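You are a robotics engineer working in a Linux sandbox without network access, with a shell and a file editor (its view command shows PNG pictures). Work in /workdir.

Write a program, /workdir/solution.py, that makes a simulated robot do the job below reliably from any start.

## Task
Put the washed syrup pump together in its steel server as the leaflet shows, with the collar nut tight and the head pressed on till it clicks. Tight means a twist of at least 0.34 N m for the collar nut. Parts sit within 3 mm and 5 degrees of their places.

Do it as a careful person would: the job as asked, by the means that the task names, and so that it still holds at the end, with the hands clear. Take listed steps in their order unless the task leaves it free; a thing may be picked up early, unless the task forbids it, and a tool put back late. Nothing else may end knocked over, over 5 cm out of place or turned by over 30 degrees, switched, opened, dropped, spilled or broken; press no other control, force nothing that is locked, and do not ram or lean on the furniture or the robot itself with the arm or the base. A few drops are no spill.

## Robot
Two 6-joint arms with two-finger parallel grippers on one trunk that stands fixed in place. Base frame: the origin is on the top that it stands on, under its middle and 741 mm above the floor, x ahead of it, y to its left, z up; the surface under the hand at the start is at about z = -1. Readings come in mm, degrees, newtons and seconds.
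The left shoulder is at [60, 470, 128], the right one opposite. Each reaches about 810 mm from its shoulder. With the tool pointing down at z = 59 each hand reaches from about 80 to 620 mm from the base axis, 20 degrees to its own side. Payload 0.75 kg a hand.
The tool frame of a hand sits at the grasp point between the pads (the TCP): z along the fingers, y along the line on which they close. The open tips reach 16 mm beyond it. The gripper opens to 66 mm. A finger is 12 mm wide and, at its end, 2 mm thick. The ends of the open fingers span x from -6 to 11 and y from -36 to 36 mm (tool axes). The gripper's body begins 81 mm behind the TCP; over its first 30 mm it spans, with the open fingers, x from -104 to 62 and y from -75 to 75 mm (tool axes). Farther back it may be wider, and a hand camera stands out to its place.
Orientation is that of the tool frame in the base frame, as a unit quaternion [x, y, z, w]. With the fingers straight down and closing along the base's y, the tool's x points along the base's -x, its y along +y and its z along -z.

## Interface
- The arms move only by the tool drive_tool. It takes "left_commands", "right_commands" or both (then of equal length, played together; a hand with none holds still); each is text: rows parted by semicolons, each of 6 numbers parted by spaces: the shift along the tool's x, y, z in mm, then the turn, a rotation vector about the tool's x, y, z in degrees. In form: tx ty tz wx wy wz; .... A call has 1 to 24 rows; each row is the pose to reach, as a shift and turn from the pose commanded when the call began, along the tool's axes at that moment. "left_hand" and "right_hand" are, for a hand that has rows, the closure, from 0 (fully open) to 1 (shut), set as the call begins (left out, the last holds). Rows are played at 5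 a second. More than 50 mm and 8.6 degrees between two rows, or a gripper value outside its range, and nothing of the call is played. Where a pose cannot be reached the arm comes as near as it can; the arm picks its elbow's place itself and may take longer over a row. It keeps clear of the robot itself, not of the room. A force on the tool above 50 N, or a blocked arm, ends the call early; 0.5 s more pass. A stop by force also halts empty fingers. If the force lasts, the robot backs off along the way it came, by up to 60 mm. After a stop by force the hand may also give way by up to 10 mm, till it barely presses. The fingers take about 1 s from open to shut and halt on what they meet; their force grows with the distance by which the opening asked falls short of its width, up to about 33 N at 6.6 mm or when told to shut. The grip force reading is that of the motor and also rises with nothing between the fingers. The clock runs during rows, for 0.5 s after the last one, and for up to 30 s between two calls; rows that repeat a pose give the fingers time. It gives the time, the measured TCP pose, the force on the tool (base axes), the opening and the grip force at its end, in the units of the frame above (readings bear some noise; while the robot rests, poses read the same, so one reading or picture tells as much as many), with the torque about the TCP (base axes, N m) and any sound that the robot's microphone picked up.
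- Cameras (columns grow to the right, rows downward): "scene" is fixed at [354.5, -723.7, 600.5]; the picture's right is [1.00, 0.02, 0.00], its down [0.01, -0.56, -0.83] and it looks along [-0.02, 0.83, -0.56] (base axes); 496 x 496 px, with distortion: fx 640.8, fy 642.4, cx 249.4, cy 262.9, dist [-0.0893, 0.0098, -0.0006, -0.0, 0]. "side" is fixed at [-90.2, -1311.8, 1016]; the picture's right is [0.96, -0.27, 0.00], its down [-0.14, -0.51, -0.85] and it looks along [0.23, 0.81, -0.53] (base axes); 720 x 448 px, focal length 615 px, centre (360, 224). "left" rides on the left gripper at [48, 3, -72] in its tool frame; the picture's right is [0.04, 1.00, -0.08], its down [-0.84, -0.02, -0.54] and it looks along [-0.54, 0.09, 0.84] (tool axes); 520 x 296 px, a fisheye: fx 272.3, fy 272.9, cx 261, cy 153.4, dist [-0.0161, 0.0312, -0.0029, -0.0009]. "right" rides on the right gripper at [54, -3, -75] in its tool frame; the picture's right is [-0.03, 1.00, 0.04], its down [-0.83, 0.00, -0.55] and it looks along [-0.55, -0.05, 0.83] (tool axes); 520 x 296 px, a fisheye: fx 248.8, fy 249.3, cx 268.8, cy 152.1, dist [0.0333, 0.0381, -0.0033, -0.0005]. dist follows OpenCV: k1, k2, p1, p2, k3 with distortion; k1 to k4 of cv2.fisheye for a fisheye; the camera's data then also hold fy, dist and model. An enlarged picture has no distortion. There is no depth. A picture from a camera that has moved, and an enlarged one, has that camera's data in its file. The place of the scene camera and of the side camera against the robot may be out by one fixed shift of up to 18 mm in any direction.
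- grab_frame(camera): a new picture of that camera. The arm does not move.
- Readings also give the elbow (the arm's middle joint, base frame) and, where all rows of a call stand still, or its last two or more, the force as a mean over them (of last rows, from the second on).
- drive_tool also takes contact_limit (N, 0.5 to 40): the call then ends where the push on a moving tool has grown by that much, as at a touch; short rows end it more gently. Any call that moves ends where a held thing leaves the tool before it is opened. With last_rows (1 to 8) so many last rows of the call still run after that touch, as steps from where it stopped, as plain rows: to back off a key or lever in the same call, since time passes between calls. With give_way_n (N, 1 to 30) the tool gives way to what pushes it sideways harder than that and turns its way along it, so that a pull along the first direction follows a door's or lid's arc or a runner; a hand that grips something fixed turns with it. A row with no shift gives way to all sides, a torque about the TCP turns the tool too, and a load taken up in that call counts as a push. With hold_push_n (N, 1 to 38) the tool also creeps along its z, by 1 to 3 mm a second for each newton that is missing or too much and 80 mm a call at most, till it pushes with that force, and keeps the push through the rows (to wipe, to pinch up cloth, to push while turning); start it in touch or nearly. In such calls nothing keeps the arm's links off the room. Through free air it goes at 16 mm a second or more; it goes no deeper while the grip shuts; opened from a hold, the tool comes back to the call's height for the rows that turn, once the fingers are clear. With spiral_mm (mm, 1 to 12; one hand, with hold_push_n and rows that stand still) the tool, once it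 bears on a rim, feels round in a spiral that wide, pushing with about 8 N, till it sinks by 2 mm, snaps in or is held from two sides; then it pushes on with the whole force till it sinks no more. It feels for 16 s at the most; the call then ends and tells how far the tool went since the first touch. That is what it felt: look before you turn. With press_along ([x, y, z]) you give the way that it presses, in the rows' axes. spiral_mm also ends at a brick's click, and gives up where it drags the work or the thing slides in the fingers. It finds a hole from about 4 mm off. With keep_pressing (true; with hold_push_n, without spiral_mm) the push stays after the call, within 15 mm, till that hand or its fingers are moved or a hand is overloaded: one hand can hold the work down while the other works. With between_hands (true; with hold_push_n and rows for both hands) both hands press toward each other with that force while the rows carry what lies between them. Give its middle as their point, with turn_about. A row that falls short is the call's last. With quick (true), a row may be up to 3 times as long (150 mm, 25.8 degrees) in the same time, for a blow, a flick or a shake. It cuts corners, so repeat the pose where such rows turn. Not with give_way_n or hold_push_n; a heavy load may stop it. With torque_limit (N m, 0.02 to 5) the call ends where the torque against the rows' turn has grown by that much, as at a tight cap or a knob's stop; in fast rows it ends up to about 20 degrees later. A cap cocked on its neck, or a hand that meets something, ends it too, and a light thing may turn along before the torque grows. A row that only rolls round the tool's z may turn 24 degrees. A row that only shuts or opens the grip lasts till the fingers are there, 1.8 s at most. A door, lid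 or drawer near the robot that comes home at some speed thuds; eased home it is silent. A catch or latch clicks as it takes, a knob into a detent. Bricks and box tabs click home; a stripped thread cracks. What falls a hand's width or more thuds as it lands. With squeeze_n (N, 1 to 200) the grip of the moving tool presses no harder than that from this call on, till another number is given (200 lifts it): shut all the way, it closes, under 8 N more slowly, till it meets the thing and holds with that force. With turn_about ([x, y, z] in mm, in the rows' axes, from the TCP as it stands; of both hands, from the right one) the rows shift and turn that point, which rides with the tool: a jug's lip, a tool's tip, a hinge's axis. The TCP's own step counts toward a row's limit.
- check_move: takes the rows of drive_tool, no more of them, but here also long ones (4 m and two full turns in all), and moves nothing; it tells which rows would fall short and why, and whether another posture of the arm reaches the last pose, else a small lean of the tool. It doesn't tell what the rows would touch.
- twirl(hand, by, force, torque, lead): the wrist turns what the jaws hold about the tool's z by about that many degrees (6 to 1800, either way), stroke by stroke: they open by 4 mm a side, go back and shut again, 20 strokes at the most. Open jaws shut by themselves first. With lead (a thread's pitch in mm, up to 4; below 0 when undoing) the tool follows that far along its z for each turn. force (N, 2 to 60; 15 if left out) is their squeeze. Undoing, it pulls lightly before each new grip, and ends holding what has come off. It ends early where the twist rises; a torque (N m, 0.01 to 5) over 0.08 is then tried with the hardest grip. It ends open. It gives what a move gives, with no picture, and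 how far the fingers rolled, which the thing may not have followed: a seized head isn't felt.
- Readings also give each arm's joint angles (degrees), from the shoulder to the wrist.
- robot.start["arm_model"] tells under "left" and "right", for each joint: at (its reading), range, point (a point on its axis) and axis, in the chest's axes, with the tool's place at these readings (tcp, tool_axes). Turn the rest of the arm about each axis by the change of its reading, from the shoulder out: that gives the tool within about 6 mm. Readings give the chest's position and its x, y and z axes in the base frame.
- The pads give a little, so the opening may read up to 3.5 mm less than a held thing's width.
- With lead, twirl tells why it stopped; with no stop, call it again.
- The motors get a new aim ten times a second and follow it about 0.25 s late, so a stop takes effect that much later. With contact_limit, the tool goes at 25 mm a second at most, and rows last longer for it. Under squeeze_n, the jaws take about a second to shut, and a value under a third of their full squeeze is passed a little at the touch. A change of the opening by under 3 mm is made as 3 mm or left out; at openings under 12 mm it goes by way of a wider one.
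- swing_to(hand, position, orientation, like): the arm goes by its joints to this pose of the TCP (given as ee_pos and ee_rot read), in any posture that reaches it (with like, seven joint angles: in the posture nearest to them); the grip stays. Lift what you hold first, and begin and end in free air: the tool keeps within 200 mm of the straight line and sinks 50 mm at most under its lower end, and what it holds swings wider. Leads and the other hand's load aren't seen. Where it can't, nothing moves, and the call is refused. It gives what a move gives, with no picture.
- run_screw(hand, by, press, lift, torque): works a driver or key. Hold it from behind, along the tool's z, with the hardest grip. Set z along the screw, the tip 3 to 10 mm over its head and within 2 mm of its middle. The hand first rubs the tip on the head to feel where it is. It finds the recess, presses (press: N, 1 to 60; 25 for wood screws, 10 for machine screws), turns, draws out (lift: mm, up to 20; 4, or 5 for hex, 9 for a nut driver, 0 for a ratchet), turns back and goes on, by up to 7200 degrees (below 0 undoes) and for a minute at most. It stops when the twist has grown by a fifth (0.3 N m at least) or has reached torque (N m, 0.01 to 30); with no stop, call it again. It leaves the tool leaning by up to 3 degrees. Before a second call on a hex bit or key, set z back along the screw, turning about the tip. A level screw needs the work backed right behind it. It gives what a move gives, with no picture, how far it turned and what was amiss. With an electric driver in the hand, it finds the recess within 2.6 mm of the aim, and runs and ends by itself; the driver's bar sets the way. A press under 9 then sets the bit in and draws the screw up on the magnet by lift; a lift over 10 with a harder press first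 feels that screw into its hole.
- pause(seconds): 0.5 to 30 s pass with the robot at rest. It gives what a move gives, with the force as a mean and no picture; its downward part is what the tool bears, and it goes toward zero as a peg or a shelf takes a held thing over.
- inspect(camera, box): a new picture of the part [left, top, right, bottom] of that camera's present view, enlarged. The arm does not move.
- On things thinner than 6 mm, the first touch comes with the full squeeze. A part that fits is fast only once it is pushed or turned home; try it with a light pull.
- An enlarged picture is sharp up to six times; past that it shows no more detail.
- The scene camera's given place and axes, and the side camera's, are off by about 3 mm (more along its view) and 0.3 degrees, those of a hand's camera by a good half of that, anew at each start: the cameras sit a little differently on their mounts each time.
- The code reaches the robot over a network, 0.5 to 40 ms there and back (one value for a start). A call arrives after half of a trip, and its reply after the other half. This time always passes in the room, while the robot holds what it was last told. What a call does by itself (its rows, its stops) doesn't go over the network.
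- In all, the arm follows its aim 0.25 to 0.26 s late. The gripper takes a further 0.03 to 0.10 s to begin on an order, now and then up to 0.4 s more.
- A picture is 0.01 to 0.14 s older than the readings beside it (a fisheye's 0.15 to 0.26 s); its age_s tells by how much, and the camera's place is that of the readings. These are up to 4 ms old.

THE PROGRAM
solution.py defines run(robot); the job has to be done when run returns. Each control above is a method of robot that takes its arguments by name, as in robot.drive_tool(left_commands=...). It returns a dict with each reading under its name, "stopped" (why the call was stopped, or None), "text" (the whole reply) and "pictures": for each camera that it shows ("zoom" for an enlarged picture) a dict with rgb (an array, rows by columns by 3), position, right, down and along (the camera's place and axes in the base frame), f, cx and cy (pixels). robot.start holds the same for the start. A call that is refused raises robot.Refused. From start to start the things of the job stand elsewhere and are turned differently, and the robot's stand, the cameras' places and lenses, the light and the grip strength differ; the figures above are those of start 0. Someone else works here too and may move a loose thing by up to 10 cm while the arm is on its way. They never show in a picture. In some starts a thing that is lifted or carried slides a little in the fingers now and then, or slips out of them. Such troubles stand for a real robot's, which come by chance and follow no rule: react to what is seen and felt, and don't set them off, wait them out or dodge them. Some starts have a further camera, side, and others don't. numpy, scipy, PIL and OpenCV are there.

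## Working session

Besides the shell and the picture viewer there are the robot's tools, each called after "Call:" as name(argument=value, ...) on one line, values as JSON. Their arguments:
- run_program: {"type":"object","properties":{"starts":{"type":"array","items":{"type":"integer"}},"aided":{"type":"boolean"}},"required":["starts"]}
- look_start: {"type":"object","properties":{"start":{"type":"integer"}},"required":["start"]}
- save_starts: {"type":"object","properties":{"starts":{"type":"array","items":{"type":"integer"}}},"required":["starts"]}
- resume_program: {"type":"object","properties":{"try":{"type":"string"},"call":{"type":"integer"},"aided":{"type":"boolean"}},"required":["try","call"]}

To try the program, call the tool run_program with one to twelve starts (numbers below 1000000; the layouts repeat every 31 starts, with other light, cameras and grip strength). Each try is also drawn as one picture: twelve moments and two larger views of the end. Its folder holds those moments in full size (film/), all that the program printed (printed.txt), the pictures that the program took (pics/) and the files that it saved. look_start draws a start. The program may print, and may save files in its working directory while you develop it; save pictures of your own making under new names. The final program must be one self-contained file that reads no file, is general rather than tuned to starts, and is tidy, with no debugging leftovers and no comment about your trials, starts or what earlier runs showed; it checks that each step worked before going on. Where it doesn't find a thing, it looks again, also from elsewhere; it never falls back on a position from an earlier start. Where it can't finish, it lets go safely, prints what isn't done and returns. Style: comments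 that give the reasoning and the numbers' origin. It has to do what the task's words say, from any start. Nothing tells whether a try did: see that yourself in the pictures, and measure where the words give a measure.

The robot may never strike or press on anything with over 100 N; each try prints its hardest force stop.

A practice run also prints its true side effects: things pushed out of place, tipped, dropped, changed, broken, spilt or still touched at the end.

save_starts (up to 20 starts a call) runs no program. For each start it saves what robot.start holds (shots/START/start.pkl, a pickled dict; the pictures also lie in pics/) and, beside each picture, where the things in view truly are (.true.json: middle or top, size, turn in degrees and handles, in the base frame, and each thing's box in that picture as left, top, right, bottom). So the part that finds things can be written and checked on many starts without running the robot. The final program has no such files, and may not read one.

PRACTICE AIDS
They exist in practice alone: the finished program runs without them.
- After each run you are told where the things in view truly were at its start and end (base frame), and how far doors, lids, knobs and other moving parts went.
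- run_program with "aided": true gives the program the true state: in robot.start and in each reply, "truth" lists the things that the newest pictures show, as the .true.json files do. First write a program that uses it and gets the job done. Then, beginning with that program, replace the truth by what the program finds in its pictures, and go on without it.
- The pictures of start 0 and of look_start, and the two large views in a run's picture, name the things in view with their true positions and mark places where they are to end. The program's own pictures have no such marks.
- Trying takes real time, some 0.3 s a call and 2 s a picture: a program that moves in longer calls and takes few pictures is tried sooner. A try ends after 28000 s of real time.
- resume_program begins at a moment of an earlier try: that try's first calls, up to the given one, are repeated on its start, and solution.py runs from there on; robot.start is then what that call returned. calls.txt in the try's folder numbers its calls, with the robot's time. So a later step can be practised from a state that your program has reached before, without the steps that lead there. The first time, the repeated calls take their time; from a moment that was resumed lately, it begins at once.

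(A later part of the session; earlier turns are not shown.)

```bash
cd /workdir && sed -n 1,300p src/p5_plan.py
```

```text
# ---------------------------------------------------------------------------------------------
# Planning: what is in the way, how to take a part, and how to get there
# ---------------------------------------------------------------------------------------------

def block_points(low, high, spacing=14):
    """Points on the faces of a box."""
    axes = [np.linspace(a, b, int((b - a) / spacing) + 2) for a, b in zip(low, high)]
    grid = np.array(list(itertools.product(*axes)))
    return grid[np.any((grid == low) | (grid == high), axis=1)]


BODY_POINTS = np.vstack([block_points(*block) for block in GRIPPER_BLOCKS])


def finger_points(opening):
    points = []
    for side in (1, -1):
        for low, high in itertools.pairwise(finger_corners(opening, side)):
            cuts = np.linspace(low, high, int((low[0, 2] - high[0, 2]) / 7) + 2)
            points += [*cuts, *(cuts + np.roll(cuts, 1, axis=1)) / 2]
    return np.vstack(points)


def lowest_tip(pose, opening):
    return apply(pose, finger_points(opening))[:, 2].min()


class Unsurveyed:
    """Until the table has been seen, low things may stand anywhere and leaflets along its far side."""

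    @staticmethod
    def distance(points):
        x, _, z = points.T
        return np.minimum(z - 110, np.maximum(440 - x, z - 285))


class Post:
    """An upright cylinder in the way."""

    def __init__(self, x, y, radius, top):
        self.middle, self.radius, self.top = np.array([x, y]), radius, top

    def distance(self, points):
        return np.maximum(norm(points[:, :2] - self.middle, axis=1) - self.radius, points[:, 2] - self.top)


class TurningHand:
    """The room that a gripper takes while it turns the nut on by up to 24 degrees from this pose."""

    def __init__(self, pose):
        points = np.vstack([BODY_POINTS, finger_points(FULL_OPENING)])
        self.tree = KDTree(np.vstack([apply(frame(rot_z(-angle) @ pose[:3, :3], pose[:3, 3]), points)
                                      for angle in (0, 8, 16, 24)]))

    def distance(self, points):
        return self.tree.query(points, distance_upper_bound=70)[0] - 4   # the points lie some mm apart


class Grasp:
    """How a part is taken: across this width, with its axis at this height lying this far
    beyond the TCP, best at this lean of the tool, and with this squeeze. Lower down it may have a waist."""

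    def __init__(self, width, height, depth, lean, force, waist=None):
        self.width, self.height, self.depth, self.lean, self.force = width, height, depth, lean, force
        self.waist = waist or width


GRASPS = {
    "server": Grasp(13.6, 84.0, 6.0, 10, 200),   # by a wall
    "lid": Grasp(43.4, 21.0, 9.0, 10, 200), "cylinder": Grasp(43.0, 95.5, 10.0, 15, 25, waist=35.3),
    "ball": Grasp(12.7, 6.35, 12.0, 0, 15), "spring": Grasp(24.0, 35.0, 8.0, 15, 20),
    "plunger": Grasp(17.8, 91.0, 6.0, 15, 200), "nut": Grasp(54.6, 13.0, 9.0, 0, 200),
    "ring": Grasp(29.2, 7.0, 11.5, 5, 15), "head": Grasp(45.0, 21.5, 10.0, 10, 200, waist=31.3),
}


class Seat:
    """Where a part goes. Its own height `lip` passes the top of the part `mouth`, lined up to
    within `slack`. It is let go with its foot at the height `release` on its parent, or where it
    meets the force, and comes to rest at the height `rest`."""

    def __init__(self, mouth, lip, parent, release, rest, force=10, slack=0.5):
        self.mouth, self.lip, self.parent = mouth, lip, parent
        self.release, self.rest, self.force, self.slack = release, rest, force, slack


SEATS = {
    "lid": Seat("server", 0, "server", 86.0, 90.7),
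    "cylinder": Seat("lid", 0, "lid", -58.5, -62.2),
    "inlet ball": Seat("cylinder", 0, "cylinder", 101.0, 5.7, slack=1.5),
    "spring": Seat("cylinder", 0, "cylinder", 80.0, 12.0, slack=0.9),
    "plunger": Seat("cylinder", 0, "cylinder", 51.0, 54.4),
    "nut": Seat("plunger", 18, "lid", 27.0, 25.5),
    "ring": Seat("plunger", 0, "nut", 27.0, 22.4),
    "outlet ball": Seat("plunger", 0, "plunger", 104.0, 87.6, slack=0.9),
    "head": Seat("plunger", 0, "plunger", 83.0, 88.0, force=12),
}
STICKING = ("plunger", "head")
SQUARED = ("lid", "head")   # these have to lie square to the server


def grasp_of(name):
    return GRASPS[name.split()[-1]]


def pinched(name, held):
    """The point of a held part's axis that lies between the pads."""
    return apply(inverse(held), (PAD_X, 0, grasp_of(name).depth)) * UP


def wrong_way_up(name, held):
    """Whether a part is held by its foot, with its top pointing on along the fingers."""
    return name in UPENDING and tilt_of(held) < 50


class Planner:
    """Checks poses against the reach of the arms and against all that stands on the table."""

    LEANS = (0, 5, 10, 15, 20, 26, 32, 38)
    LOADS = (10.8, 11.3, 11.8)   # N m: what the shoulder surely lifts, and what it may if nothing else goes
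    BACK_OFF = 45.0   # along the fingers: there the camera has the part in full view, and near

    def __init__(self, scene):
        self.scene = scene
        # The camera mast at the origin and the feet of the arms.
        self.fixtures = [Post(0, 0, 50, 1000), *(Post(*SHOULDER[hand][:2], 75, 100) for hand in HANDS)]
        self.clutter, self.most_load = Unsurveyed, self.LOADS[0]
        self.failed = []   # grips that went wrong: (hand, pose)

    def distance(self, points, but=(), brush=0):
        """From each point to the nearest thing, the table and things in the hands aside.

        The relief is only a hull round the things; it counts as thinner by brush.
        """
        gap = np.full(len(points), 60.0)
        low, high = points.min(axis=0) - 60, points.max(axis=0) + 60
        for name, parent in self.scene.parent.items():
            if name not in but and parent not in HANDS:
                pose, shape = self.scene.pose(name), shape_of(name)
                if np.all(pose[:3, 3] > low - 105) and np.all(pose[:3, 3] < high + 105):
                    gap = np.minimum(gap, shape.distance(apply(inverse(pose), points) / self.scene.scale))
        for post in self.fixtures:
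            gap = np.minimum(gap, post.distance(points))
        return np.minimum(gap, self.clutter.distance(points) + brush)

    def room(self, hand, pose, opening, touching=(), load=None, doubt=6):
        """The least gap around gripper, forearm and load; the named parts do not count.

        What is far from the fingertips is known less well and counts as nearer by the doubt.
        With a doubt below zero, the fingers may brush the relief.
        """
        elbow, wrist, _ = arm_points(hand, joints_for(hand, pose))
        near = finger_points(opening) if load is None else np.vstack([finger_points(opening), load])
        body = apply(pose, BODY_POINTS)
        return min(self.distance(apply(pose, near), touching, max(0, -doubt)).min(),
                   self.distance(body, touching).min() - max(doubt, -2), body[:, 2].min() - self.scene.table - 6,
                   self.distance(np.linspace(wrist, elbow, 8)).min() - 32 - doubt)

    def strain(self, hand, poses, holding=None):
        """How awkward the poses are for the arm: 0 is easy, and beyond its range infinite."""
        q = np.array([self.scene.joints_at(hand, pose) for pose in poses])
        spare = np.minimum(q - JOINT_LOW, JOINT_HIGH - q).min()
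        load = max(shoulder_load(joints, weight_of(holding)) for joints in q)
        if spare < 0 or load > self.most_load:
            return np.inf
        return max(0, 1 - spare / 15) ** 2 + (abs(q[:, 3]).max() / 70) ** 2 + max(0, load - 9.3) ** 2

    def tool_at(self, name, place, axes):
        """The tool's pose when it holds the part upright with its foot at the place. Its tips stay off the table."""
        grasp = grasp_of(name)
        pose = frame(axes, place + grasp.height * self.scene.scale * UP - axes @ (PAD_X, 0, grasp.depth))
        tips = np.vstack([finger_corners(self.opening_for(name), side)[0] for side in (1, -1)])
        return shifted(pose, max(0, self.scene.table + 1.5 - apply(pose, tips)[:, 2].min()) * UP)

    def tool_on(self, name, axes, at=0):
        """The tool's pose for taking a part where it is, this far (in the part's axes) from the usual point."""
        up = grasp_of(name).height * UP
        return self.tool_at(name, self.scene.points(name, at + up) - self.scene.scale * up, axes)

    def hold_on(self, name, axes, at):
        """The part's pose in the tool's frame once it is taken so."""
        return inverse(self.tool_on(name, axes, at)) @ self.scene.pose(name)

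    def opening_for(self, name):
        return min(FULL_OPENING, grasp_of(name).width + 18)

    def pick_cost(self, hand, name, pose, doubt=6):
        """How hard it is to come to this pose with open fingers, and to lift a part from there."""
        back = shifted(pose, -self.BACK_OFF * pose[:3, 2])
        poses = [pose, nudged(pose, step_between(pose, back) / 2), back, shifted(pose, 40 * UP)]
        if not in_range(self.scene.joints_at(hand, pose)):
            return np.inf
        room = np.inf
        for pose in poses:
            room = min(room, self.room(hand, pose, self.opening_for(name), (name,), doubt=doubt))
            if room < 2:
                return np.inf
        return self.strain(hand, poses, name) + 6 / (room - 1)

    def entry_place(self, name, above=0.0):
        """Where a part's foot is when it is about to enter."""
        seat = SEATS[name]
        return self.scene.points(seat.mouth, shape_of(seat.mouth).height * UP) + (above - seat.lip) * UP

    def release_place(self, name):
        return self.scene.points(SEATS[name].parent, SEATS[name].release * UP)

    def head_place(self):
        """Where the head's foot is in the finished pump, with the plunger upright."""
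        rise = sum(SEATS[name].rest for name in ("cylinder", "plunger", "head"))
        return self.scene.pose("lid")[:3, 3] + self.scene.scale * rise * UP

    def place_cost(self, hand, name, yaw, lean):
        places = self.entry_place(name, 14 + SEATS[name].lip), self.release_place(name)
        poses = [self.tool_at(name, place, pointing_down(yaw, lean)) for place in places]
        cost = self.strain(hand, poses, name) if -15 < lean < 46 else np.inf   # or a push would tip it in the grip
        if cost < np.inf:
            room = min(self.room(hand, pose, self.opening_for(name), PARTS) for pose in poses)
            cost += np.inf if room < 5 else 6 / (room - 1)
        return cost

    def yaws(self, hand, place, step=15):
        return heading(place - SHOULDER[hand]) + np.arange(-120, 121, step)

    def approaches(self, hand, name, step, leans):
        """The tool axes and points that suit a part's shape, each with a cost for not being the best."""
        pose, grasp = self.scene.pose(name), grasp_of(name)
        if not 60 < tilt_of(pose) < 120:
            at = (pose[2, 2] < 0) * (6 - grasp.height) * UP   # upended, it is taken by its foot
            for yaw, lean in itertools.product(self.yaws(hand, pose[:3, 3], step), leans):
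                spout = abs(wrap(heading(pose[:, 0]) - yaw, 180)) * (name == "head")   # it stays between the fingers
                if spout < 52:
                    yield pointing_down(yaw, lean), at, ((lean - grasp.lean) / 22) ** 2 + 3 * (spout > 32)
            return
        # Toppled, it is the easier to stand up the nearer its top it is held, and the more the tool leans
        # that way. The tool may also roll round it, as long as the upper fingertip gets past its axis.
        most = np.degrees(np.arcsin(2 * (TOPPLED[name][1] - 8) / self.opening_for(name)))
        over_spout, rolls = (27 * np.sign(pose[2, 1]), [0]) if name == "head" else (0, np.linspace(-most, most, 5))
        for flip, lean, roll, down in itertools.product((0, 180), range(-30, 41, 10), rolls,
                                                        np.arange(0, max(1, grasp.height - 15), 24)):
            level = pointing_down(heading(pose[:, 2]) + flip, lean if flip else -lean)
            cost = ((90 - lean) / 60) ** 2 + (roll / 25) ** 2 + down / 40
            yield turn((over_spout + roll) * pose[:3, 2]) @ level, -down * UP, cost

    def grips(self, name, tight=True):
        """All ways to take a part where it is: (cost, hand, axes, point), the best first.

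        In a tight corner the search gets finer and gives up the safety margins step by step.
        """
        ways = []
        for step, leans, doubt in ((15, self.LEANS, 6), (4, range(-10, 45, 2), -2), (8, self.LEANS, -10)):
            for hand in HANDS:
                for axes, at, cost in self.approaches(hand, name, step, leans):
                    pose = self.tool_on(name, axes, at)
                    cost += (self.pick_cost(hand, name, pose, doubt)
                             + (wrap(yaw_of(pose) - heading(pose[:3, 3] - SHOULDER[hand])) / 150) ** 2
                             + sum(2 for who, was in self.failed if who == hand
                                   and norm((pose - was)[:3, 3]) < 15 and abs(wrap(yaw_of(pose) - yaw_of(was))) < 20))
                    if cost < np.inf:
                        ways.append((cost, hand, axes, at))
            if ways or not tight:
                break
        return sorted(ways, key=lambda way: way[0])

    def grip_cost(self, name):
        """How hard it is to take a part with all margins kept; 10 if that cannot be done."""
        ways = self.grips(name, tight=False) if name in self.scene.parent else []
        return min([10] + [way[0] for way in ways])

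    def blocker(self, name):
        """Another loose part without which this one could be taken, or None."""
        before = self.scene.snapshot()
        for other in PARTS[1:]:
            if other != name and self.scene.parent.get(other) == "table":
                self.scene.forget(other)
                freed = self.grip_cost(name) < 10
                self.scene.revert(before)
                if freed:
                    return other
        return None

    def rehearse(self, names, shift):
        """How hard each of these parts will be to take at its turn, with the server shifted so."""
        scene, before, costs = self.scene, self.scene.snapshot(), {}
        scene.nominal["server"] = shifted(scene.nominal["server"], shift)
        for name, seat in SEATS.items():
            if name in names:
                costs[name] = self.grip_cost(name)
            scene.put(name, seat.parent, frame(position=seat.rest * UP), [0] * 6)
        scene.revert(before)
        return costs

    def wall_grip(self, shift):
        """The best way to drag the empty server: cost, hand, tool axes and the middle of the wall to hold.

        The leading wall is best, since the server then trails straight behind it.
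        """
        pose, ways = self.scene.pose("server"), []
```

```bash
cd /workdir && sed -n 301,560p src/p5_plan.py
```

```text
        for hand, side, flip, lean in itertools.product(HANDS, range(0, 360, 90), (90, -90), self.LEANS):
            middle, axes = rot_z(side) @ (53.8, 0, 0), pointing_down(heading(pose[:, 0]) + side + flip, lean)
            place = self.scene.points("server", middle)
            cost = sum(self.pick_cost(hand, "server", self.tool_at("server", place + way, axes)) for way in (0, shift))
            cost += (lean / 25) ** 2 - 0.5 * unit(place - pose[:3, 3]) @ unit(shift)
            ways.append((cost, hand, axes, middle))
        return min(ways, key=lambda way: way[0])

    def server_shift(self):
        """How to shift the empty server if it shuts a part in, or None."""
        scene, place = self.scene, self.scene.pose("server")[:3, 3]
        near = [name for name in scene.parent if norm(scene.pose(name)[:3, 3] - place) < 260]
        now = self.rehearse(near, 0)
        shut_in = [name for name in now if now[name] == 10 and self.rehearse([name], 1000 * UP)[name] < 10]
        if not shut_in:
            return None
        skin = np.vstack([scene.points("server", SHAPES["server"].skin) + z * UP for z in (5, 20)])
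        least, shifts = min(12, self.distance(skin, ["server"]).min() - 1), [(sum(now.values()), None)]
        for shift in np.vstack([circle(radius, 0, 12) for radius in (30, 60, 90)]):
            if all(self.distance(skin + share * shift, ["server"]).min() > least for share in np.linspace(0.1, 1, 10)):
                # From 520 mm on, the nearer hand has to lean to reach the pump.
                far = max(0, min(norm((place + shift - SHOULDER[hand])[:2]) for hand in HANDS) - 520)
                cost = self.wall_grip(shift)[0] / 4 + (far / 50) ** 2 + norm(shift) / 150
                if cost < 10 and min(self.rehearse(shut_in, shift).values()) < 10:
                    shifts.append((cost + sum(self.rehearse(near, shift).values()), shift))
        return min(shifts, key=lambda pair: pair[0])[1]

    def place_yaw(self, hand, name, lean, twist):
        """The best yaw of the tool at the seat, with its cost. Twist is the part's yaw less the tool's."""
        server = self.scene.pose("server")
        outward = heading(server[:3, 3] - SHOULDER[hand])
        if name in SQUARED:
            yaws = outward + wrap(heading(server[:, 0]) - twist - outward + np.arange(0, 360, 90))
        else:
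            yaws = self.yaws(hand, server[:3, 3])
        return min((self.place_cost(hand, name, yaw, lean) + ((yaw - outward) / 100) ** 2, yaw) for yaw in yaws)

    def direct(self, name):
        """The best way for one hand to take a part and seat it, or None."""
        best, known = (np.inf, None), {}
        for cost, hand, *way in self.grips(name):
            if cost > best[0]:
                break
            hold = tuple(np.rint(lean_and_twist(self.hold_on(name, *way))) * (1, name in SQUARED))
            if (hand, hold) not in known:
                known[hand, hold] = self.place_yaw(hand, name, *hold)[0]
            best = min(best, (cost + known[hand, hold], (hand, *way)), key=lambda pair: pair[0])
        return best[1]

    def free_spots(self, name):
        """Places on the table with room for a part, those handiest for both arms first. With each
        come the points round it where something stands."""
        grid, shape = table_grid((40, -520), (660, 520), 4, self.scene.table), shape_of(name)
        gaps = np.min([self.distance(grid.reshape(-1, 3) + height * UP, (name,)) for height in (5, 20)], axis=0)
        free = gaps.reshape(grid.shape[:2]) > 3
        room = 4 * cv2.distanceTransform(np.uint8(free), cv2.DIST_L2, 5)
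        spots, spare = grid[::4, ::4].reshape(-1, 3), room[::4, ::4].ravel() - shape.girth
        farthest = np.max([norm((spots - SHOULDER[hand])[:, :2], axis=1) for hand in HANDS], axis=0)
        cost = np.maximum(farthest, 520) / 40 + 40 / np.maximum(spare, 1) + np.maximum(200 - spots[:, 0], 0) / 60
        usable = (spare > 7) & (spots[:, 0] > 125)
        for spot in spots[usable][np.argsort(cost[usable])]:
            yield spot, grid[~free][norm(grid[~free] - spot, axis=1) < max(shape.radius, shape.height / 2) + 20]

    def stand_for(self, hand, name, held, may_lie=True):
        """Where on the table to put a part that is held so, to be seated from there; or None.

        A toppled part that this grip cannot stand up is laid where a better grip can be had.
        """
        scene, (lean, twist) = self.scene, lean_and_twist(held)
        spout = wrap(twist + 180 * (lean < 0)) * (name == "head")
        rolled = frame(rot_z(np.sign(spout) * SPOUT_ROLL - spout))

        def rated(spot, around, yaw, lying):
            rest = toppled(name, scene.scale, np.sign(lean)) @ rolled if lying else np.eye(4)
            stand = frame(rot_z(yaw), (*spot[:2], 0)) @ rest
            pose = shifted(holder(held, stand), scene.table * UP)
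            gap = shape_of(name).distance(apply(inverse(pose @ held), around + 10 * UP)).min(initial=20)
            if gap < 7:
                return np.inf, stand
            outward = heading(spot - SHOULDER[hand])
            askew = wrap(heading(-stand[:, 2]) - outward) / 50 if lying else (yaw - outward) / 150
            return self.pick_cost(hand, name, pose) + 10 / gap + askew ** 2, stand

        before, awkward = scene.snapshot(), []
        try:
            for lying in (False, True) if may_lie and name in TOPPLED and abs(lean) > 45 else (False,):
                for spot, around in itertools.islice(self.free_spots(name), 70):
                    least, stand = min((rated(spot, around, yaw, lying) for yaw in self.yaws(hand, spot)),
                                       key=lambda pair: pair[0])
                    scene.put(name, "table", holder(held, stand) @ held, [0] * 6)
                    if least < np.inf and len(awkward) < 10 and (lying or self.direct(name)):
                        if (cost := self.grip_cost(name)) < 2.5:
                            return stand
                        if not lying:
                            awkward.append((least + cost, stand))
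                if awkward:
                    return min(awkward, key=lambda pair: pair[0])[1]
        finally:
            scene.revert(before)
        return None

    def relay(self, name):
        """The best way to take a part that has to go by a free spot or from hand to hand, or None."""
        tried = set()
        for may_lie, (_, hand, *way) in itertools.product((False, True), self.grips(name)):
            held = self.hold_on(name, *way)
            kind = may_lie, hand, round(lean_and_twist(held)[0])
            if wrong_way_up(name, held) or kind not in tried and self.stand_for(hand, name, held, may_lie) is not None:
                return hand, *way
            tried.add(kind)
        return None

    def handover(self, giver, taker, name):
        """Where one hand holds out an upended part, high over all things, and the other's axes against the part's."""
        def cost(hand, pose):
            return self.strain(hand, [pose, pose @ frame(position=-75 * UP)])

        held, across, ways = self.scene.relative(name), heading(SHOULDER[taker] - SHOULDER[giver]), []
        middle = apply(held, grasp_of(name).height * UP)
        between_fingers = heading(held[1]) * (name != "head")   # the giver's fingers, or the spout
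        grips = [pointing_down(between_fingers + yaw, lean) for yaw in (-20, 0, 20, 160, 180, 200) for lean in (0, 15)]
        for x, swing, lean, roll in itertools.product((280, 380), (-20, 0, 20), range(60, 121, 15), range(-90, 91, 45)):
            offer = frame(pointing_down(across + swing, lean) @ rot_z(roll), (x, 0, 370))
            for grip in grips if cost(giver, offer) < np.inf else []:
                axes = held[:3, :3] @ grip
                pose = offer @ frame(axes, middle - axes @ (PAD_X, 0, grasp_of(name).depth))
                ways.append((cost(giver, offer) + cost(taker, pose), offer, grip))
        least, *way = min(ways, key=lambda way: way[0])
        if least == np.inf:
            raise NoWay(f"the hands cannot pass the {name} on")
        return way

    def way_for(self, name):
        """The hand, tool axes and point with which to take a part."""
        for load in self.LOADS:
            self.most_load = load
            if way := self.direct(name) or self.relay(name):
                return way
        raise GiveUp(f"no hand can bring the {name} to the server")

    def viewpoint(self, hand, point, overhead):
        """A pose from which the hand's camera sees a point, aslant or from straight above; or None."""
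        poses = []
        distances, leans = ((120, 150), (-12, -20)) if overhead else ((170, 200), (0, 12, 30))
        for distance, lean, swing in itertools.product(distances, leans, range(-165, 166, 15)):
            axes = pointing_down(heading(point - SHOULDER[hand]) + swing, lean)
            eye = frame(axes) @ self.scene.mount[hand]
            pose = frame(axes, point + distance * (UP if overhead else -eye[:3, 2]) - eye[:3, 3])
            cost = self.strain(hand, [pose]) + abs(swing) / 150 + distance / 100 + 5 * (lean > 20)
            if cost < np.inf and self.room(hand, pose, FULL_OPENING) > 12:
                poses.append((cost, pose))
        return min(poses, key=lambda pair: pair[0], default=(0, None))[1]

    def stroke(self, hand):
        """How the hand best swings round the nut: a cost, then the lean, the middle yaw and the swing either way.

        Some reach is kept in hand: the server slides as it is twisted, and a stretched arm presses unevenly.
        """
        place, strokes = self.scene.pose("nut")[:3, 3], [(np.inf, 0, 0, 0)]
        slide = 6 * unit(place - SHOULDER[hand])
        for lean in self.LEANS:
            def free(yaw):
                pose = self.tool_on("nut", pointing_down(yaw, lean))
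                return (self.strain(hand, [pose, shifted(pose, slide)]) < 1.5
                        and self.room(hand, pose, FULL_OPENING, PARTS) > 8)

            elbow = self.scene.joints_at(hand, self.tool_on("nut", pointing_down(heading(slide), lean)))[2]
            for is_free, yaws in itertools.groupby(self.yaws(hand, place), free):
                yaws = list(yaws)
                half = min(90, (yaws[-1] - yaws[0]) / 2)
                if is_free and len(yaws) > 2:
                    strokes.append((lean + 600 / half + 0.8 * max(0, 50 - elbow), lean, np.mean(yaws), half))
        return min(strokes)

    @contextlib.contextmanager
    def minding(self, obstacle):
        self.fixtures.append(obstacle)
        try:
            yield
        finally:
            self.fixtures.pop()

    def steadying(self, hand):
        """Poses by which the fingertips come from afar to bear on a corner of the lid, or None.

        The hand leans far back there, so that the other one has room at the nut.
        """
        ways, stack = [], self.scene.stack("server")
        corners = self.scene.points("lid", circle(65, 10, 8)[1::2])
        for corner, lean, swing in itertools.product(corners, range(40, 71, 5), range(-36, 37, 12)):
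            outward = corner - SHOULDER[hand]
            axes = pointing_down(heading(outward) + swing, lean)
            over = frame(axes, corner - axes @ FINGER_OUTLINE[2, 0] + 12 * UP)
            afar = frame(pointing_down(heading(outward) + swing, 35), over[:3, 3] - 140 * axes[:, 2] - 30 * UP)
            way = [afar, *between(afar, over, 30, 7), shifted(over, -12 * UP)]
            cost = self.strain(hand, way[-1:]) + norm(outward) / 100
            if cost < np.inf and (room := min(self.room(hand, pose, 0, stack) for pose in way)) > 6:
                ways.append((cost + self.strain(hand, way) + 40 / room, way))
        cost, way = min(ways, key=lambda pair: pair[0], default=(np.inf, None))
        return way if cost < np.inf else None

    def load_points(self, hand):
        name = self.scene.held_by(hand)
        return None if name is None else apply(self.scene.relative(name), self.scene.scale * shape_of(name).skin)

    def within_reach(self, hand, pose):
        """The pose, drawn in or pushed out as far as the arm's reach demands, and tilted as its wrist does."""
        outward = unit((pose[:3, 3] - SHOULDER[hand]) * (1, 1, 0))
        postures = (self.scene.joints_at(hand, shifted(pose, shift * outward))
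                    for shift in sorted(range(-240, 241, 10), key=abs))
        spare = (0, 0, 6)   # at its limit the elbow is only 4 mm from full stretch
        q = next((q for q in postures if in_range(q[:3] - spare)), self.scene.joints_at(hand, pose))
        return self.scene.tool(hand, np.clip(q, JOINT_LOW, JOINT_HIGH))

    def carry_cost(self, hand, pose):
        room = self.room(hand, pose, self.scene.opening[hand], load=self.load_points(hand))
        return min(self.strain(hand, [pose], self.scene.held_by(hand)), 10) + 30 / max(room, 1)

    def route(self, hand, goal):
        """Poses up, round the shoulder and down to the goal, no higher than needed."""
        start, load = self.scene.tool(hand), self.load_points(hand)
        opening = self.scene.opening[hand]
        wanted = min(22, *(self.room(hand, pose, opening, load=load) - 2 for pose in (start, goal)))
        high_rooms = [self.room(hand, shifted(pose, 250 * UP), opening, load=load) - 2 for pose in (start, goal)]

        def spare_across(pose):
            """The arm trails its rows and cuts corners, so this leg needs more room, unless it ends by a tall thing."""
            needs = [room + 0.3 * norm((pose - end)[:2, 3]) for room, end in zip(high_rooms, (start, goal))]
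            return self.room(hand, pose, opening, load=load) - min(22, *needs)

        best = (-np.inf, None)
        for height in np.arange(min(start[2, 3], goal[2, 3]), 430, 25):
            tops = [self.within_reach(hand, shifted(pose, max(0, height - pose[2, 3]) * UP)) for pose in (start, goal)]
            across = [self.within_reach(hand, pose) for pose in arc(hand, *tops)]
            legs = [between(start, tops[0], 30, 7), across, between(tops[1], goal, 30, 7)]
            upright = min(self.room(hand, pose, opening, load=load) for pose in legs[0] + legs[2])
            lowest = min(apply(pose, finger_points(opening) if load is None else load)[:, 2].min() for pose in across)
            spare = min(upright - wanted, *map(spare_across, across), lowest - self.scene.table - 35)
            best = max(best, (spare, legs), key=lambda pair: pair[0])
            if spare >= 0:
                break
        if best[0] < -14:
            raise NoWay(f"no clear way for the {hand} hand")
        return best[1]


def arc(hand, start, end):
    """Poses between two others as the joints turn evenly, at most about 38 mm and 7 degrees apart."""
    def poses(count):
        return [forward(hand, q) for q in np.linspace(joints_for(hand, start), joints_for(hand, end), count + 1)]

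    steps = np.array([step_between(*pair) for pair in itertools.pairwise(poses(6))])
    return poses(int(6 * max(norm(steps[:, :3], axis=1).max() / 38, norm(steps[:, 3:], axis=1).max() / 7)) + 1)[1:]
```

```bash
cd /workdir && cat src/p6_find.py
```

```text
# ---------------------------------------------------------------------------------------------
# Looking: finding the parts, and what else stands on the table
# ---------------------------------------------------------------------------------------------

# Each shape's colour, and points of it that show that colour however it is turned.
LOOKS = {
    "server": ("dark", circle(30, 97, 8)), "closed": ("plain", circle(45, 100, 12)),
    "lid": ("plain", circle(45, 10, 12)), "cylinder": ("plain", np.linspace(10 * UP, 95 * UP, 8)),
    "ball": ("busy", circle(3, 6.35, 6)), "spring": ("busy", np.vstack([circle(8, 12, 5), circle(8, 32, 5)])),
    "plunger": ("plain", np.linspace(5 * UP, 95 * UP, 8)), "nut": ("dark", circle(19, 22, 8)),
    "ring": ("red", circle(11, 12, 8)), "head": ("orange", circle(14, 28, 8)),
}
# Plain parts come first: they correct the camera's place, and their pixels need no other explanation.
PLAIN_PARTS = ("server", "head", "ring", "nut", "lid", "cylinder", "plunger")
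FAINT_PARTS = ("spring", "inlet ball", "outlet ball")


class View:
    """A picture with its pixels sorted by colour.

    Colours count against the green table's own, which takes out the camera's cast. Where that tone
    is not known yet, it is taken from points that mostly show bare table.
    """

    def __init__(self, scene, picture, bare, table_tone=None):
        self.scene, self.picture = scene, picture
        blurred = cv2.GaussianBlur(picture.rgb.astype(np.float32), (0, 0), 1.0)
        red, green, blue = np.log(blurred + 4).transpose(2, 0, 1)
        tones = np.dstack([red - green, blue - green, green])
        self.table_tone = self.commonest_green(tones, bare) if table_tone is None else table_tone
        redder, bluer, lighter = (tones - self.table_tone).transpose(2, 0, 1)
        # Grey and white things are about 0.12 redder than the table. Mirrors show by contrast alone.
        contrast = cv2.morphologyEx(green, cv2.MORPH_GRADIENT, np.ones((3, 3)))
        self.table = ((abs(redder) < 0.055) & (abs(bluer) < 0.08) & (lighter > -0.7) & (contrast < 0.09)
                      & (blurred.min(axis=2) < 240))
        plain = ~self.table & (abs(redder - 0.1) < 0.22) & (abs(bluer - 0.05) < 0.3)
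        self.colours = {"plain": plain, "dark": plain & (lighter < -0.2), "grey": plain & (bluer < 0.25),
                        "busy": plain & (contrast > 0.06), "red": (redder > 0.35) & (bluer > -0.3),
                        "orange": (redder > 0.18) & (bluer < -0.1)}

    def commonest_green(self, tones, points):
        pixels = self.pixels(points[~self.scene.hidden(self.picture, points)])
        tones = self.picture.lookup(tones, pixels[self.picture.holds(pixels)])
        if not len(tones):
            return np.full(3, np.inf)   # so nothing counts as table
        return np.median(tones[tones[:, 0] <= np.percentile(tones[:, 0], 60)], axis=0)

    def pixels(self, points):
        return self.picture.project(apply(inverse(self.scene.eye(self.picture)), points))

    def shows(self, mask, points):
        pixels = self.pixels(points)
        return self.picture.holds(pixels, 1) & self.picture.lookup(mask, pixels)

    def likely_spots(self, name, mask, body, around):
        """Free spots on the table at which these points of a part's body would show in the mask."""
        scene, shape = self.scene, shape_of(name)
        spots = table_grid((50, -640), (700, 640), np.clip(shape.radius / 8, 1.5, 4), scene.table).reshape(-1, 3)
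        spots = spots[self.shows(mask, spots + body[0]) | self.shows(mask, spots + body[len(body) // 2])]
        spots = spots[self.shows(mask, spots[:, None] + body).mean(axis=1) > 0.6]
        for other, parent in scene.parent.items():
            if parent == "table" and other != name:
                apart = norm(spots - scene.pose(other)[:3, 3], axis=1)
                spots = spots[apart > 0.9 * (shape.girth + shape_of(other).girth)]
        # A part printed on a leaflet has no table round it.
        spots = spots[self.shows(self.table, spots[:, None] + around).mean(axis=1) > 0.15]
        return spots[~scene.hidden(self.picture, spots + body.mean(axis=0), scene.stack(name))]

    def outline_scores(self, shape, spots, pose):
        """For a part in this pose at each of some nearby spots, how much of its outline lies on edges."""
        scale, eye, middle = self.scene.scale, self.scene.eye(self.picture), spots.mean(axis=0)
        points, tangents, _ = shape.edges(apply(inverse(pose), eye[:3, 3] - middle) / scale)
        every = slice(None, None, len(points) // 60 + 1)
        points, tangents = apply(pose, scale * points[every]), tangents[every] @ pose[:3, :3].T
        normals = self.picture.normals(apply(inverse(eye), middle + points), tangents @ eye[:3, :3])
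        pixels = self.picture.project(apply(inverse(eye), spots[:, None] + points))
        return (self.picture.holds(pixels)
                * np.exp(-0.5 * (self.picture.edge_distance(pixels, normals) / 1.5) ** 2)).mean(axis=1)

    def best_poses(self, shape, candidates):
        """The four likeliest (score, pose) from candidates: a pose, its spots and how well their colours suit."""
        found, best = [], []
        for pose, spots, merit in candidates:
            tiles = np.floor(spots[:, :2] / 60) @ (1, 100)   # within a tile the same edges show
            for tile in np.unique(tiles):
                near = spots[tiles == tile]
                scores = 0.4 * merit[tiles == tile] + 0.6 * self.outline_scores(shape, near, pose)
                found += [(scores[k], shifted(pose, near[k])) for k in np.argsort(-scores)[:40] if scores[k] > 0.55]
        for score, pose in sorted(found, key=lambda pair: -pair[0]):
            if len(best) < 4 and all(norm((pose - other)[:3, 3]) > 2 * shape.girth for _, other in best):
                best.append((score, pose))
        return best

    def merit(self, mask, spots, body, around):
        """For a part at each spot, how much of its body shows in the mask, and how much round it is table."""
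        return (self.shows(mask, spots[:, None] + body).mean(axis=1)
                + self.shows(self.table, spots[:, None] + around).mean(axis=1)) / 2

    def standing(self, name, rest=np.eye(4)):
        """Where a part seems to stand, on its foot or as given."""
        kind = "closed" if len(self.scene.stack(name)) > 1 else name.split()[-1]
        shape, mask, body = SHAPES[kind], self.colours[LOOKS[kind][0]], self.scene.scale * LOOKS[kind][1]
        around = circle(shape.girth + 8, 0, 16)
        spots = self.likely_spots(name, mask, body, around)
        merit = self.merit(mask, spots, body, around)
        yaws = range(0, shape.period, 5) if shape.period and name in PLAIN_PARTS else [0]
        return self.best_poses(shape, [(frame(rot_z(yaw)) @ rest, spots, merit) for yaw in yaws])

    def lying(self, name, clutter):
        """Where a part seems to lie on its side. The bulk of the other things is left out, since some look like it."""
        shape, mask, rest = SHAPES[name], self.colours[LOOKS[name][0]], toppled(name, self.scene.scale)
        beside = [(0, side * (shape.girth + 6), z) for side in (1, -1) for z in np.linspace(0, shape.height, 6)]
        middle = circle(shape.girth / 2, TOPPLED[name][1], 8)
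        spots = self.likely_spots(name, mask, middle, circle(max(shape.height / 2, shape.girth) + 8, 0, 16))
        spots, candidates = spots[clutter.distance(spots) > -10], []
        for yaw, roll in itertools.product(range(0, 360, 6), (SPOUT_ROLL, -SPOUT_ROLL) if name == "head" else [0]):
            pose = frame(rot_z(yaw)) @ rest @ frame(rot_z(roll))
            merit = self.merit(mask, spots, apply(pose, LOOKS[name][1]), apply(pose, beside))
            candidates.append((pose, spots[merit > 0.68], merit[merit > 0.68]))
        return self.best_poses(shape, candidates)

    def fallen(self, name, clutter):
        if name in UPENDING:
            yield from self.standing(name, upended(name, self.scene.scale))
        if name in TOPPLED:
            yield from self.lying(name, clutter)


def widened(cells, steps):
    """A mask grown by that many cells, or shrunk if they are below zero."""
    if steps < 0:
        return ~widened(~cells, -steps)
    return cv2.distanceTransform(np.uint8(~cells), cv2.DIST_L2, 5) <= steps


class Relief:
    """The height of all that stands on the table besides the pump's parts."""

    CELL, LOW, HIGH = 5.0, (0, -760), (860, 760)
    SMALL, TALL = 110, 295   # no other thing, and no leaflet, is higher
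    SLANT = 17.0             # a leaflet's face leans back by this much

    def __init__(self, scene, views):
        self.grid = grid = table_grid(self.LOW, self.HIGH, self.CELL, scene.table)
        bare = np.any([view.shows(view.table, grid) for view in views], axis=0)
        covered, grey = np.zeros_like(bare), np.zeros(bare.shape)
        for view in views:
            explained = widened(scene.hidden(view.picture, grid.reshape(-1, 3)).reshape(bare.shape), 2.5)
            covered |= view.shows(~view.table, grid) & ~explained & ~bare
            # Glare makes a coloured thing grey in a view or two, so the views vote.
            mask = view.colours["grey"]
            grey += ~explained * (1.0 * view.shows(mask, grid) - view.shows(~mask, grid))
        covered &= widened(widened(covered, -1), 1.5)   # specks are deep shadow
        # A thing is no higher than the lowest line of sight that passes over it to the table.
        levels = np.arange(self.CELL, self.SMALL + 1, self.CELL)
        columns = grid[covered][:, None] + levels[:, None] * UP
        clear = np.any([view.shows(view.table, columns) for view in views], axis=0)
        clear[:, -1] = True
        self.heights = np.zeros(bare.shape)
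        self.heights[covered] = levels[clear.argmax(axis=1)]
        # Only a leaflet covers a grey or white patch 130 mm wide. Its corners lie 19 cells from that core.
        core = widened(widened(widened((grey > 0) & ~bare, 4), -4) & ~bare, -13) & (grid[..., 0] > 350)
        self.raise_leaflets(widened(core, 22) & widened(widened(~bare, -1.5), 2.5) & ~bare, bare)
        self.clear(scene)

    def raise_leaflets(self, cells, bare):
        """They stand upright all round, but slant back from a straight side of over 300 mm."""
        points, border = self.grid[cells], self.grid[cells & np.roll(bare, 1, axis=0)]
        heights = np.full(len(points), float(self.TALL))
        for _ in range(4):   # two leaflets, and the table's far edge on either side
            sides = []
            for yaw in np.arange(-70, 70, 0.5):
                depths = border @ rot_z(yaw)[:, 0]
                on_line = abs(depths[:, None] - depths) < self.CELL
                sides += [(row.sum(), yaw, row) for row in on_line[np.argsort(on_line.sum(axis=1))[-1:]]]
            if not sides:
                break
            _, yaw, on_line = max(sides, key=lambda side: side[0])
            side, local = border[on_line] @ rot_z(yaw), points @ rot_z(yaw)
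            border = border[~on_line]
            if len(np.unique(side[:, 1] // 10)) > 30:
                depths = local[:, 0] - side[:, 0].mean() + self.CELL
                behind = (depths > -self.CELL) & (abs(local[:, 1, None] - side[:, 1]).min(axis=1) < 30)
                heights[behind] = np.clip(depths[behind] / np.tan(np.radians(self.SLANT)), 10, heights[behind])
        self.heights[cells] = heights

    def clear(self, scene):
        """Leave out the parts that are known by now, and work out the distances."""
        for name, parent in scene.parent.items():
            if parent == "table":
                local = apply(inverse(scene.pose(name)), self.grid.reshape(-1, 3)) / scene.scale
                gaps = np.min([shape_of(name).distance(local + z * UP) for z in (8, 20)], axis=0)
                self.heights[gaps.reshape(self.heights.shape) < 9] = 0
        solid = self.heights[..., None] > np.arange(0, self.TALL + 70, self.CELL)
        self.field = self.CELL * np.where(solid, 0.5 - distance_transform_edt(solid),
                                          distance_transform_edt(~solid) - 0.5).astype(np.float32)

    def distance(self, points):
        return map_coordinates(self.field, ((points - self.grid[0, 0]) / self.CELL).T, order=1, mode="nearest")


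class Eyes:
    """Takes the pictures and feeds them to the filter."""

    def __init__(self, robot, scene):
        self.robot, self.scene, self.table_tones = robot, scene, {}
        self.doubtful = []   # sightings that call for a closer look: (share of the outline, place)
        self.lenses = {camera: Picture(camera, data) for camera, data in robot.start["pictures"].items()}
        for hand in HANDS:
            scene.see(self.lenses[hand], hand)   # the fingers tell how the camera sits on its bracket

    def view(self, camera):
        data = self.robot.grab_frame(camera=camera)["pictures"][camera]
        middle = table_grid((100, -400), (450, 400), 8, self.scene.table).reshape(-1, 3)
        view = View(self.scene, Picture(camera, data, self.scene.q.get(camera)), middle, self.table_tones.get(camera))
        self.table_tones[camera] = view.table_tone
        return view

    def zoom(self, camera, points, margin=8):
        """An enlarged picture that holds these points, or None if the camera does not see them."""
        lens = self.lenses[camera]
        pixels = lens.project(apply(inverse(self.scene.eye(lens)), points))
        pixels = pixels[lens.holds(pixels, -25)]
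        if not len(pixels):
            return None
        middle = (pixels.min(axis=0) + pixels.max(axis=0)) / 2
        half = max(np.ptp(pixels, axis=0).max() / 2 + margin, lens.size[0] / 12)   # sharp up to six times
        low, high = np.maximum(middle - half, 0), np.minimum(middle + half, lens.size)
        reply = self.robot.inspect(camera=camera, box=[int(v) for v in (*low, *high)])
        return Picture(camera, reply["pictures"]["zoom"])

    def skin(self, *names):
        return np.vstack([self.scene.points(name, shape_of(name).skin) for name in names])

    def top_seen(self, hand, pose, name):
        """How many edge samples of a part's top the hand's camera would see from a pose."""
        scene, lens, now = self.scene, self.lenses[hand], self.scene.q[hand]
        scene.q[hand] = scene.joints_at(hand, pose)
        points = apply(scene.eye(lens), scene.samples(lens, name, scene.state)[1])
        scene.q[hand] = now
        return np.sum(points[:, 2] > self.skin(name)[:, 2].max() - 5)

    def doubt_grip(self, name, times=1.0):
        """A held part may slide between the pads and turn about their axis."""
        middle = pinched(name, self.scene.relative(name))
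        self.scene.loosen(name, times * np.array([1.0, 0.1, 1.0, 0.7, 2.0, 1.0]), middle)

    def insist(self, picture, name):
        """Fit a part. If it is not quite where expected, allow for a knock or a slide."""
        scene, before = self.scene, self.scene.snapshot()
        fit = scene.see(picture, name)
        if fit.sure or fit.samples < 50:
            return fit
        first = scene.snapshot()
        scene.revert(before)
        if scene.parent[name] in HANDS:
            self.doubt_grip(name, 4)
        elif scene.parent[name] == "table":
            scene.loosen(name, [6, 6, 0, 0, 0, 10])
        else:
            scene.loosen(name, [1, 1, 5, 2, 2, 5])
            scene.shaken(4)
        scene.doubt_arm(picture.camera, 3)
        second = scene.see(picture, name)
        if second.sure:
            return second
        scene.revert(first)
        return fit

    def see_all(self, picture, named=()):
        """Fit the named parts and the plain ones that show as well, those with most edges first."""
        scene = self.scene
        counts = {name: len(scene.samples(picture, name, scene.state)[1])
                  for name in scene.parent if name in PLAIN_PARTS or name in named}
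        return {name: self.insist(picture, name) if name in named else scene.see(picture, name, surprise=3.5)
                for name in sorted(counts, key=lambda name: (name in FAINT_PARTS, -counts[name]))
                if counts[name] >= 40 or name in named}

    def look(self, camera, *names, points=None, margin=10):
        """Fit parts in an enlarged picture of them, or of these points."""
        picture = self.zoom(camera, self.skin(*names) if points is None else points, margin)
        return dict.fromkeys(names, Fit()) if picture is None else self.see_all(picture, names)

    def server_stays(self, fits):
        """Whether these fits leave the server where the map has it. All the parts in it have a say."""
        fits = [fits[name] for name in self.scene.stack("server") if name in fits and name in PLAIN_PARTS]
        samples = sum(fit.samples for fit in fits)
        return samples < 60 or sum(fit.share * fit.samples for fit in fits) > 0.42 * samples

    def stands_in(self, view, enlarged, name):
        """Whether a part surely shows in an enlarged piece of a view. Of the server, the parts in it count too."""
        scene, place = self.scene, self.scene.pose(name)[:3, 3]
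        fit = scene.see(enlarged, name)
        if fit:
            self.doubtful.append((fit.share, place))
        if name in PLAIN_PARTS:
            return fit.sure or any(scene.see(enlarged, part).sure
                                   for part in scene.stack(name)[1:] if part in PLAIN_PARTS)
        # A bolt's head looks like a ball, but has no table close round it. The enlarged picture has its own cast.
        near = table_grid(place[:2] - 60, place[:2] + 60, 3, scene.table).reshape(-1, 3)
        close = View(scene, enlarged, near[view.shows(view.table, near)])
        around = scene.points(name, circle(shape_of(name).girth + 4, 6))
        return fit.sure and close.shows(close.table, around).mean() > 0.2

    def confirm(self, view, name, pose, anew):
        """Check a sighting in an enlarged picture, and keep it if it holds."""
        scene, picture, before = self.scene, view.picture, self.scene.snapshot()
        middle = scene.scale * shape_of(name).height / 2 * UP
        pixel = view.pixels(apply(pose, middle))
        twins = [other for other, parent in scene.parent.items()
                 if other != name and parent == "table" and shape_of(other) is shape_of(name)]
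        if any(scene.sighted(picture, twin, pixel).surprise < 3 for twin in twins):
            return False
        if anew:
            if name == "server" and name in scene.parent:   # keep its sides as they were counted
                turned = heading(scene.pose(name)[:, 0]) - heading(pose[:, 0])
                pose = pose @ frame(rot_z(turned - wrap(turned, 90)))
            propped = 3.0 * (tilt_of(pose) > 60)   # a toppled part may lie with one end on something low
            doubt = [150, 150, propped, propped, propped, 5 if name in PLAIN_PARTS else 12]
            scene.put(name, "table", shifted(pose, -scene.table * UP), doubt, middle)
        guess = scene.sighted(picture, name, pixel)
        if guess.surprise < 4:
            scene.state, scene.spread = guess.state, guess.spread
            enlarged = self.zoom(picture.camera, self.skin(name))
            if enlarged is not None and self.stands_in(view, enlarged, name):
                return True
        scene.revert(before)
        return False

    def search(self, view, missing):
        """Look for the missing parts, and strike those found off the list. The others correct the map."""
        scene = self.scene
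        for name in (*PLAIN_PARTS, *FAINT_PARTS):
            if name in missing:
                if any(self.confirm(view, name, pose, True) for _, pose in view.standing(name)):
                    missing.remove(name)
            elif name in PLAIN_PARTS and scene.parent.get(name) == "table":
                if not view.picture.holds(scene.middle_in(view.picture, name)[0]):
                    continue
                if scene.doubt_in(view.picture, name) < 4:
                    scene.see(view.picture, name)
                else:
                    any(self.confirm(view, name, pose, False) for _, pose in view.standing(name))

    def spot(self, view, name, clutter):
        """Look for a part that may have fallen. Tells whether it is on the map now."""
        missing = [name]
        self.search(view, missing)
        return not missing or any(self.confirm(view, name, pose, True) for _, pose in view.fallen(name, clutter))

    def which_way_up(self, camera, name):
        """Keep a part on the map as it is or end over end, whichever fits better."""
        scene, ways, picture = self.scene, [], self.zoom(camera, self.skin(name), 25)
        for _ in range(2):
            scene.put(name, "table", scene.relative(name) @ upended(name, scene.scale), [8, 8, 1, 2, 2, 12])
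            ways.append((scene.fit(picture, name).share, scene.snapshot()))
        scene.revert(max(ways, key=lambda way: way[0])[1])
```

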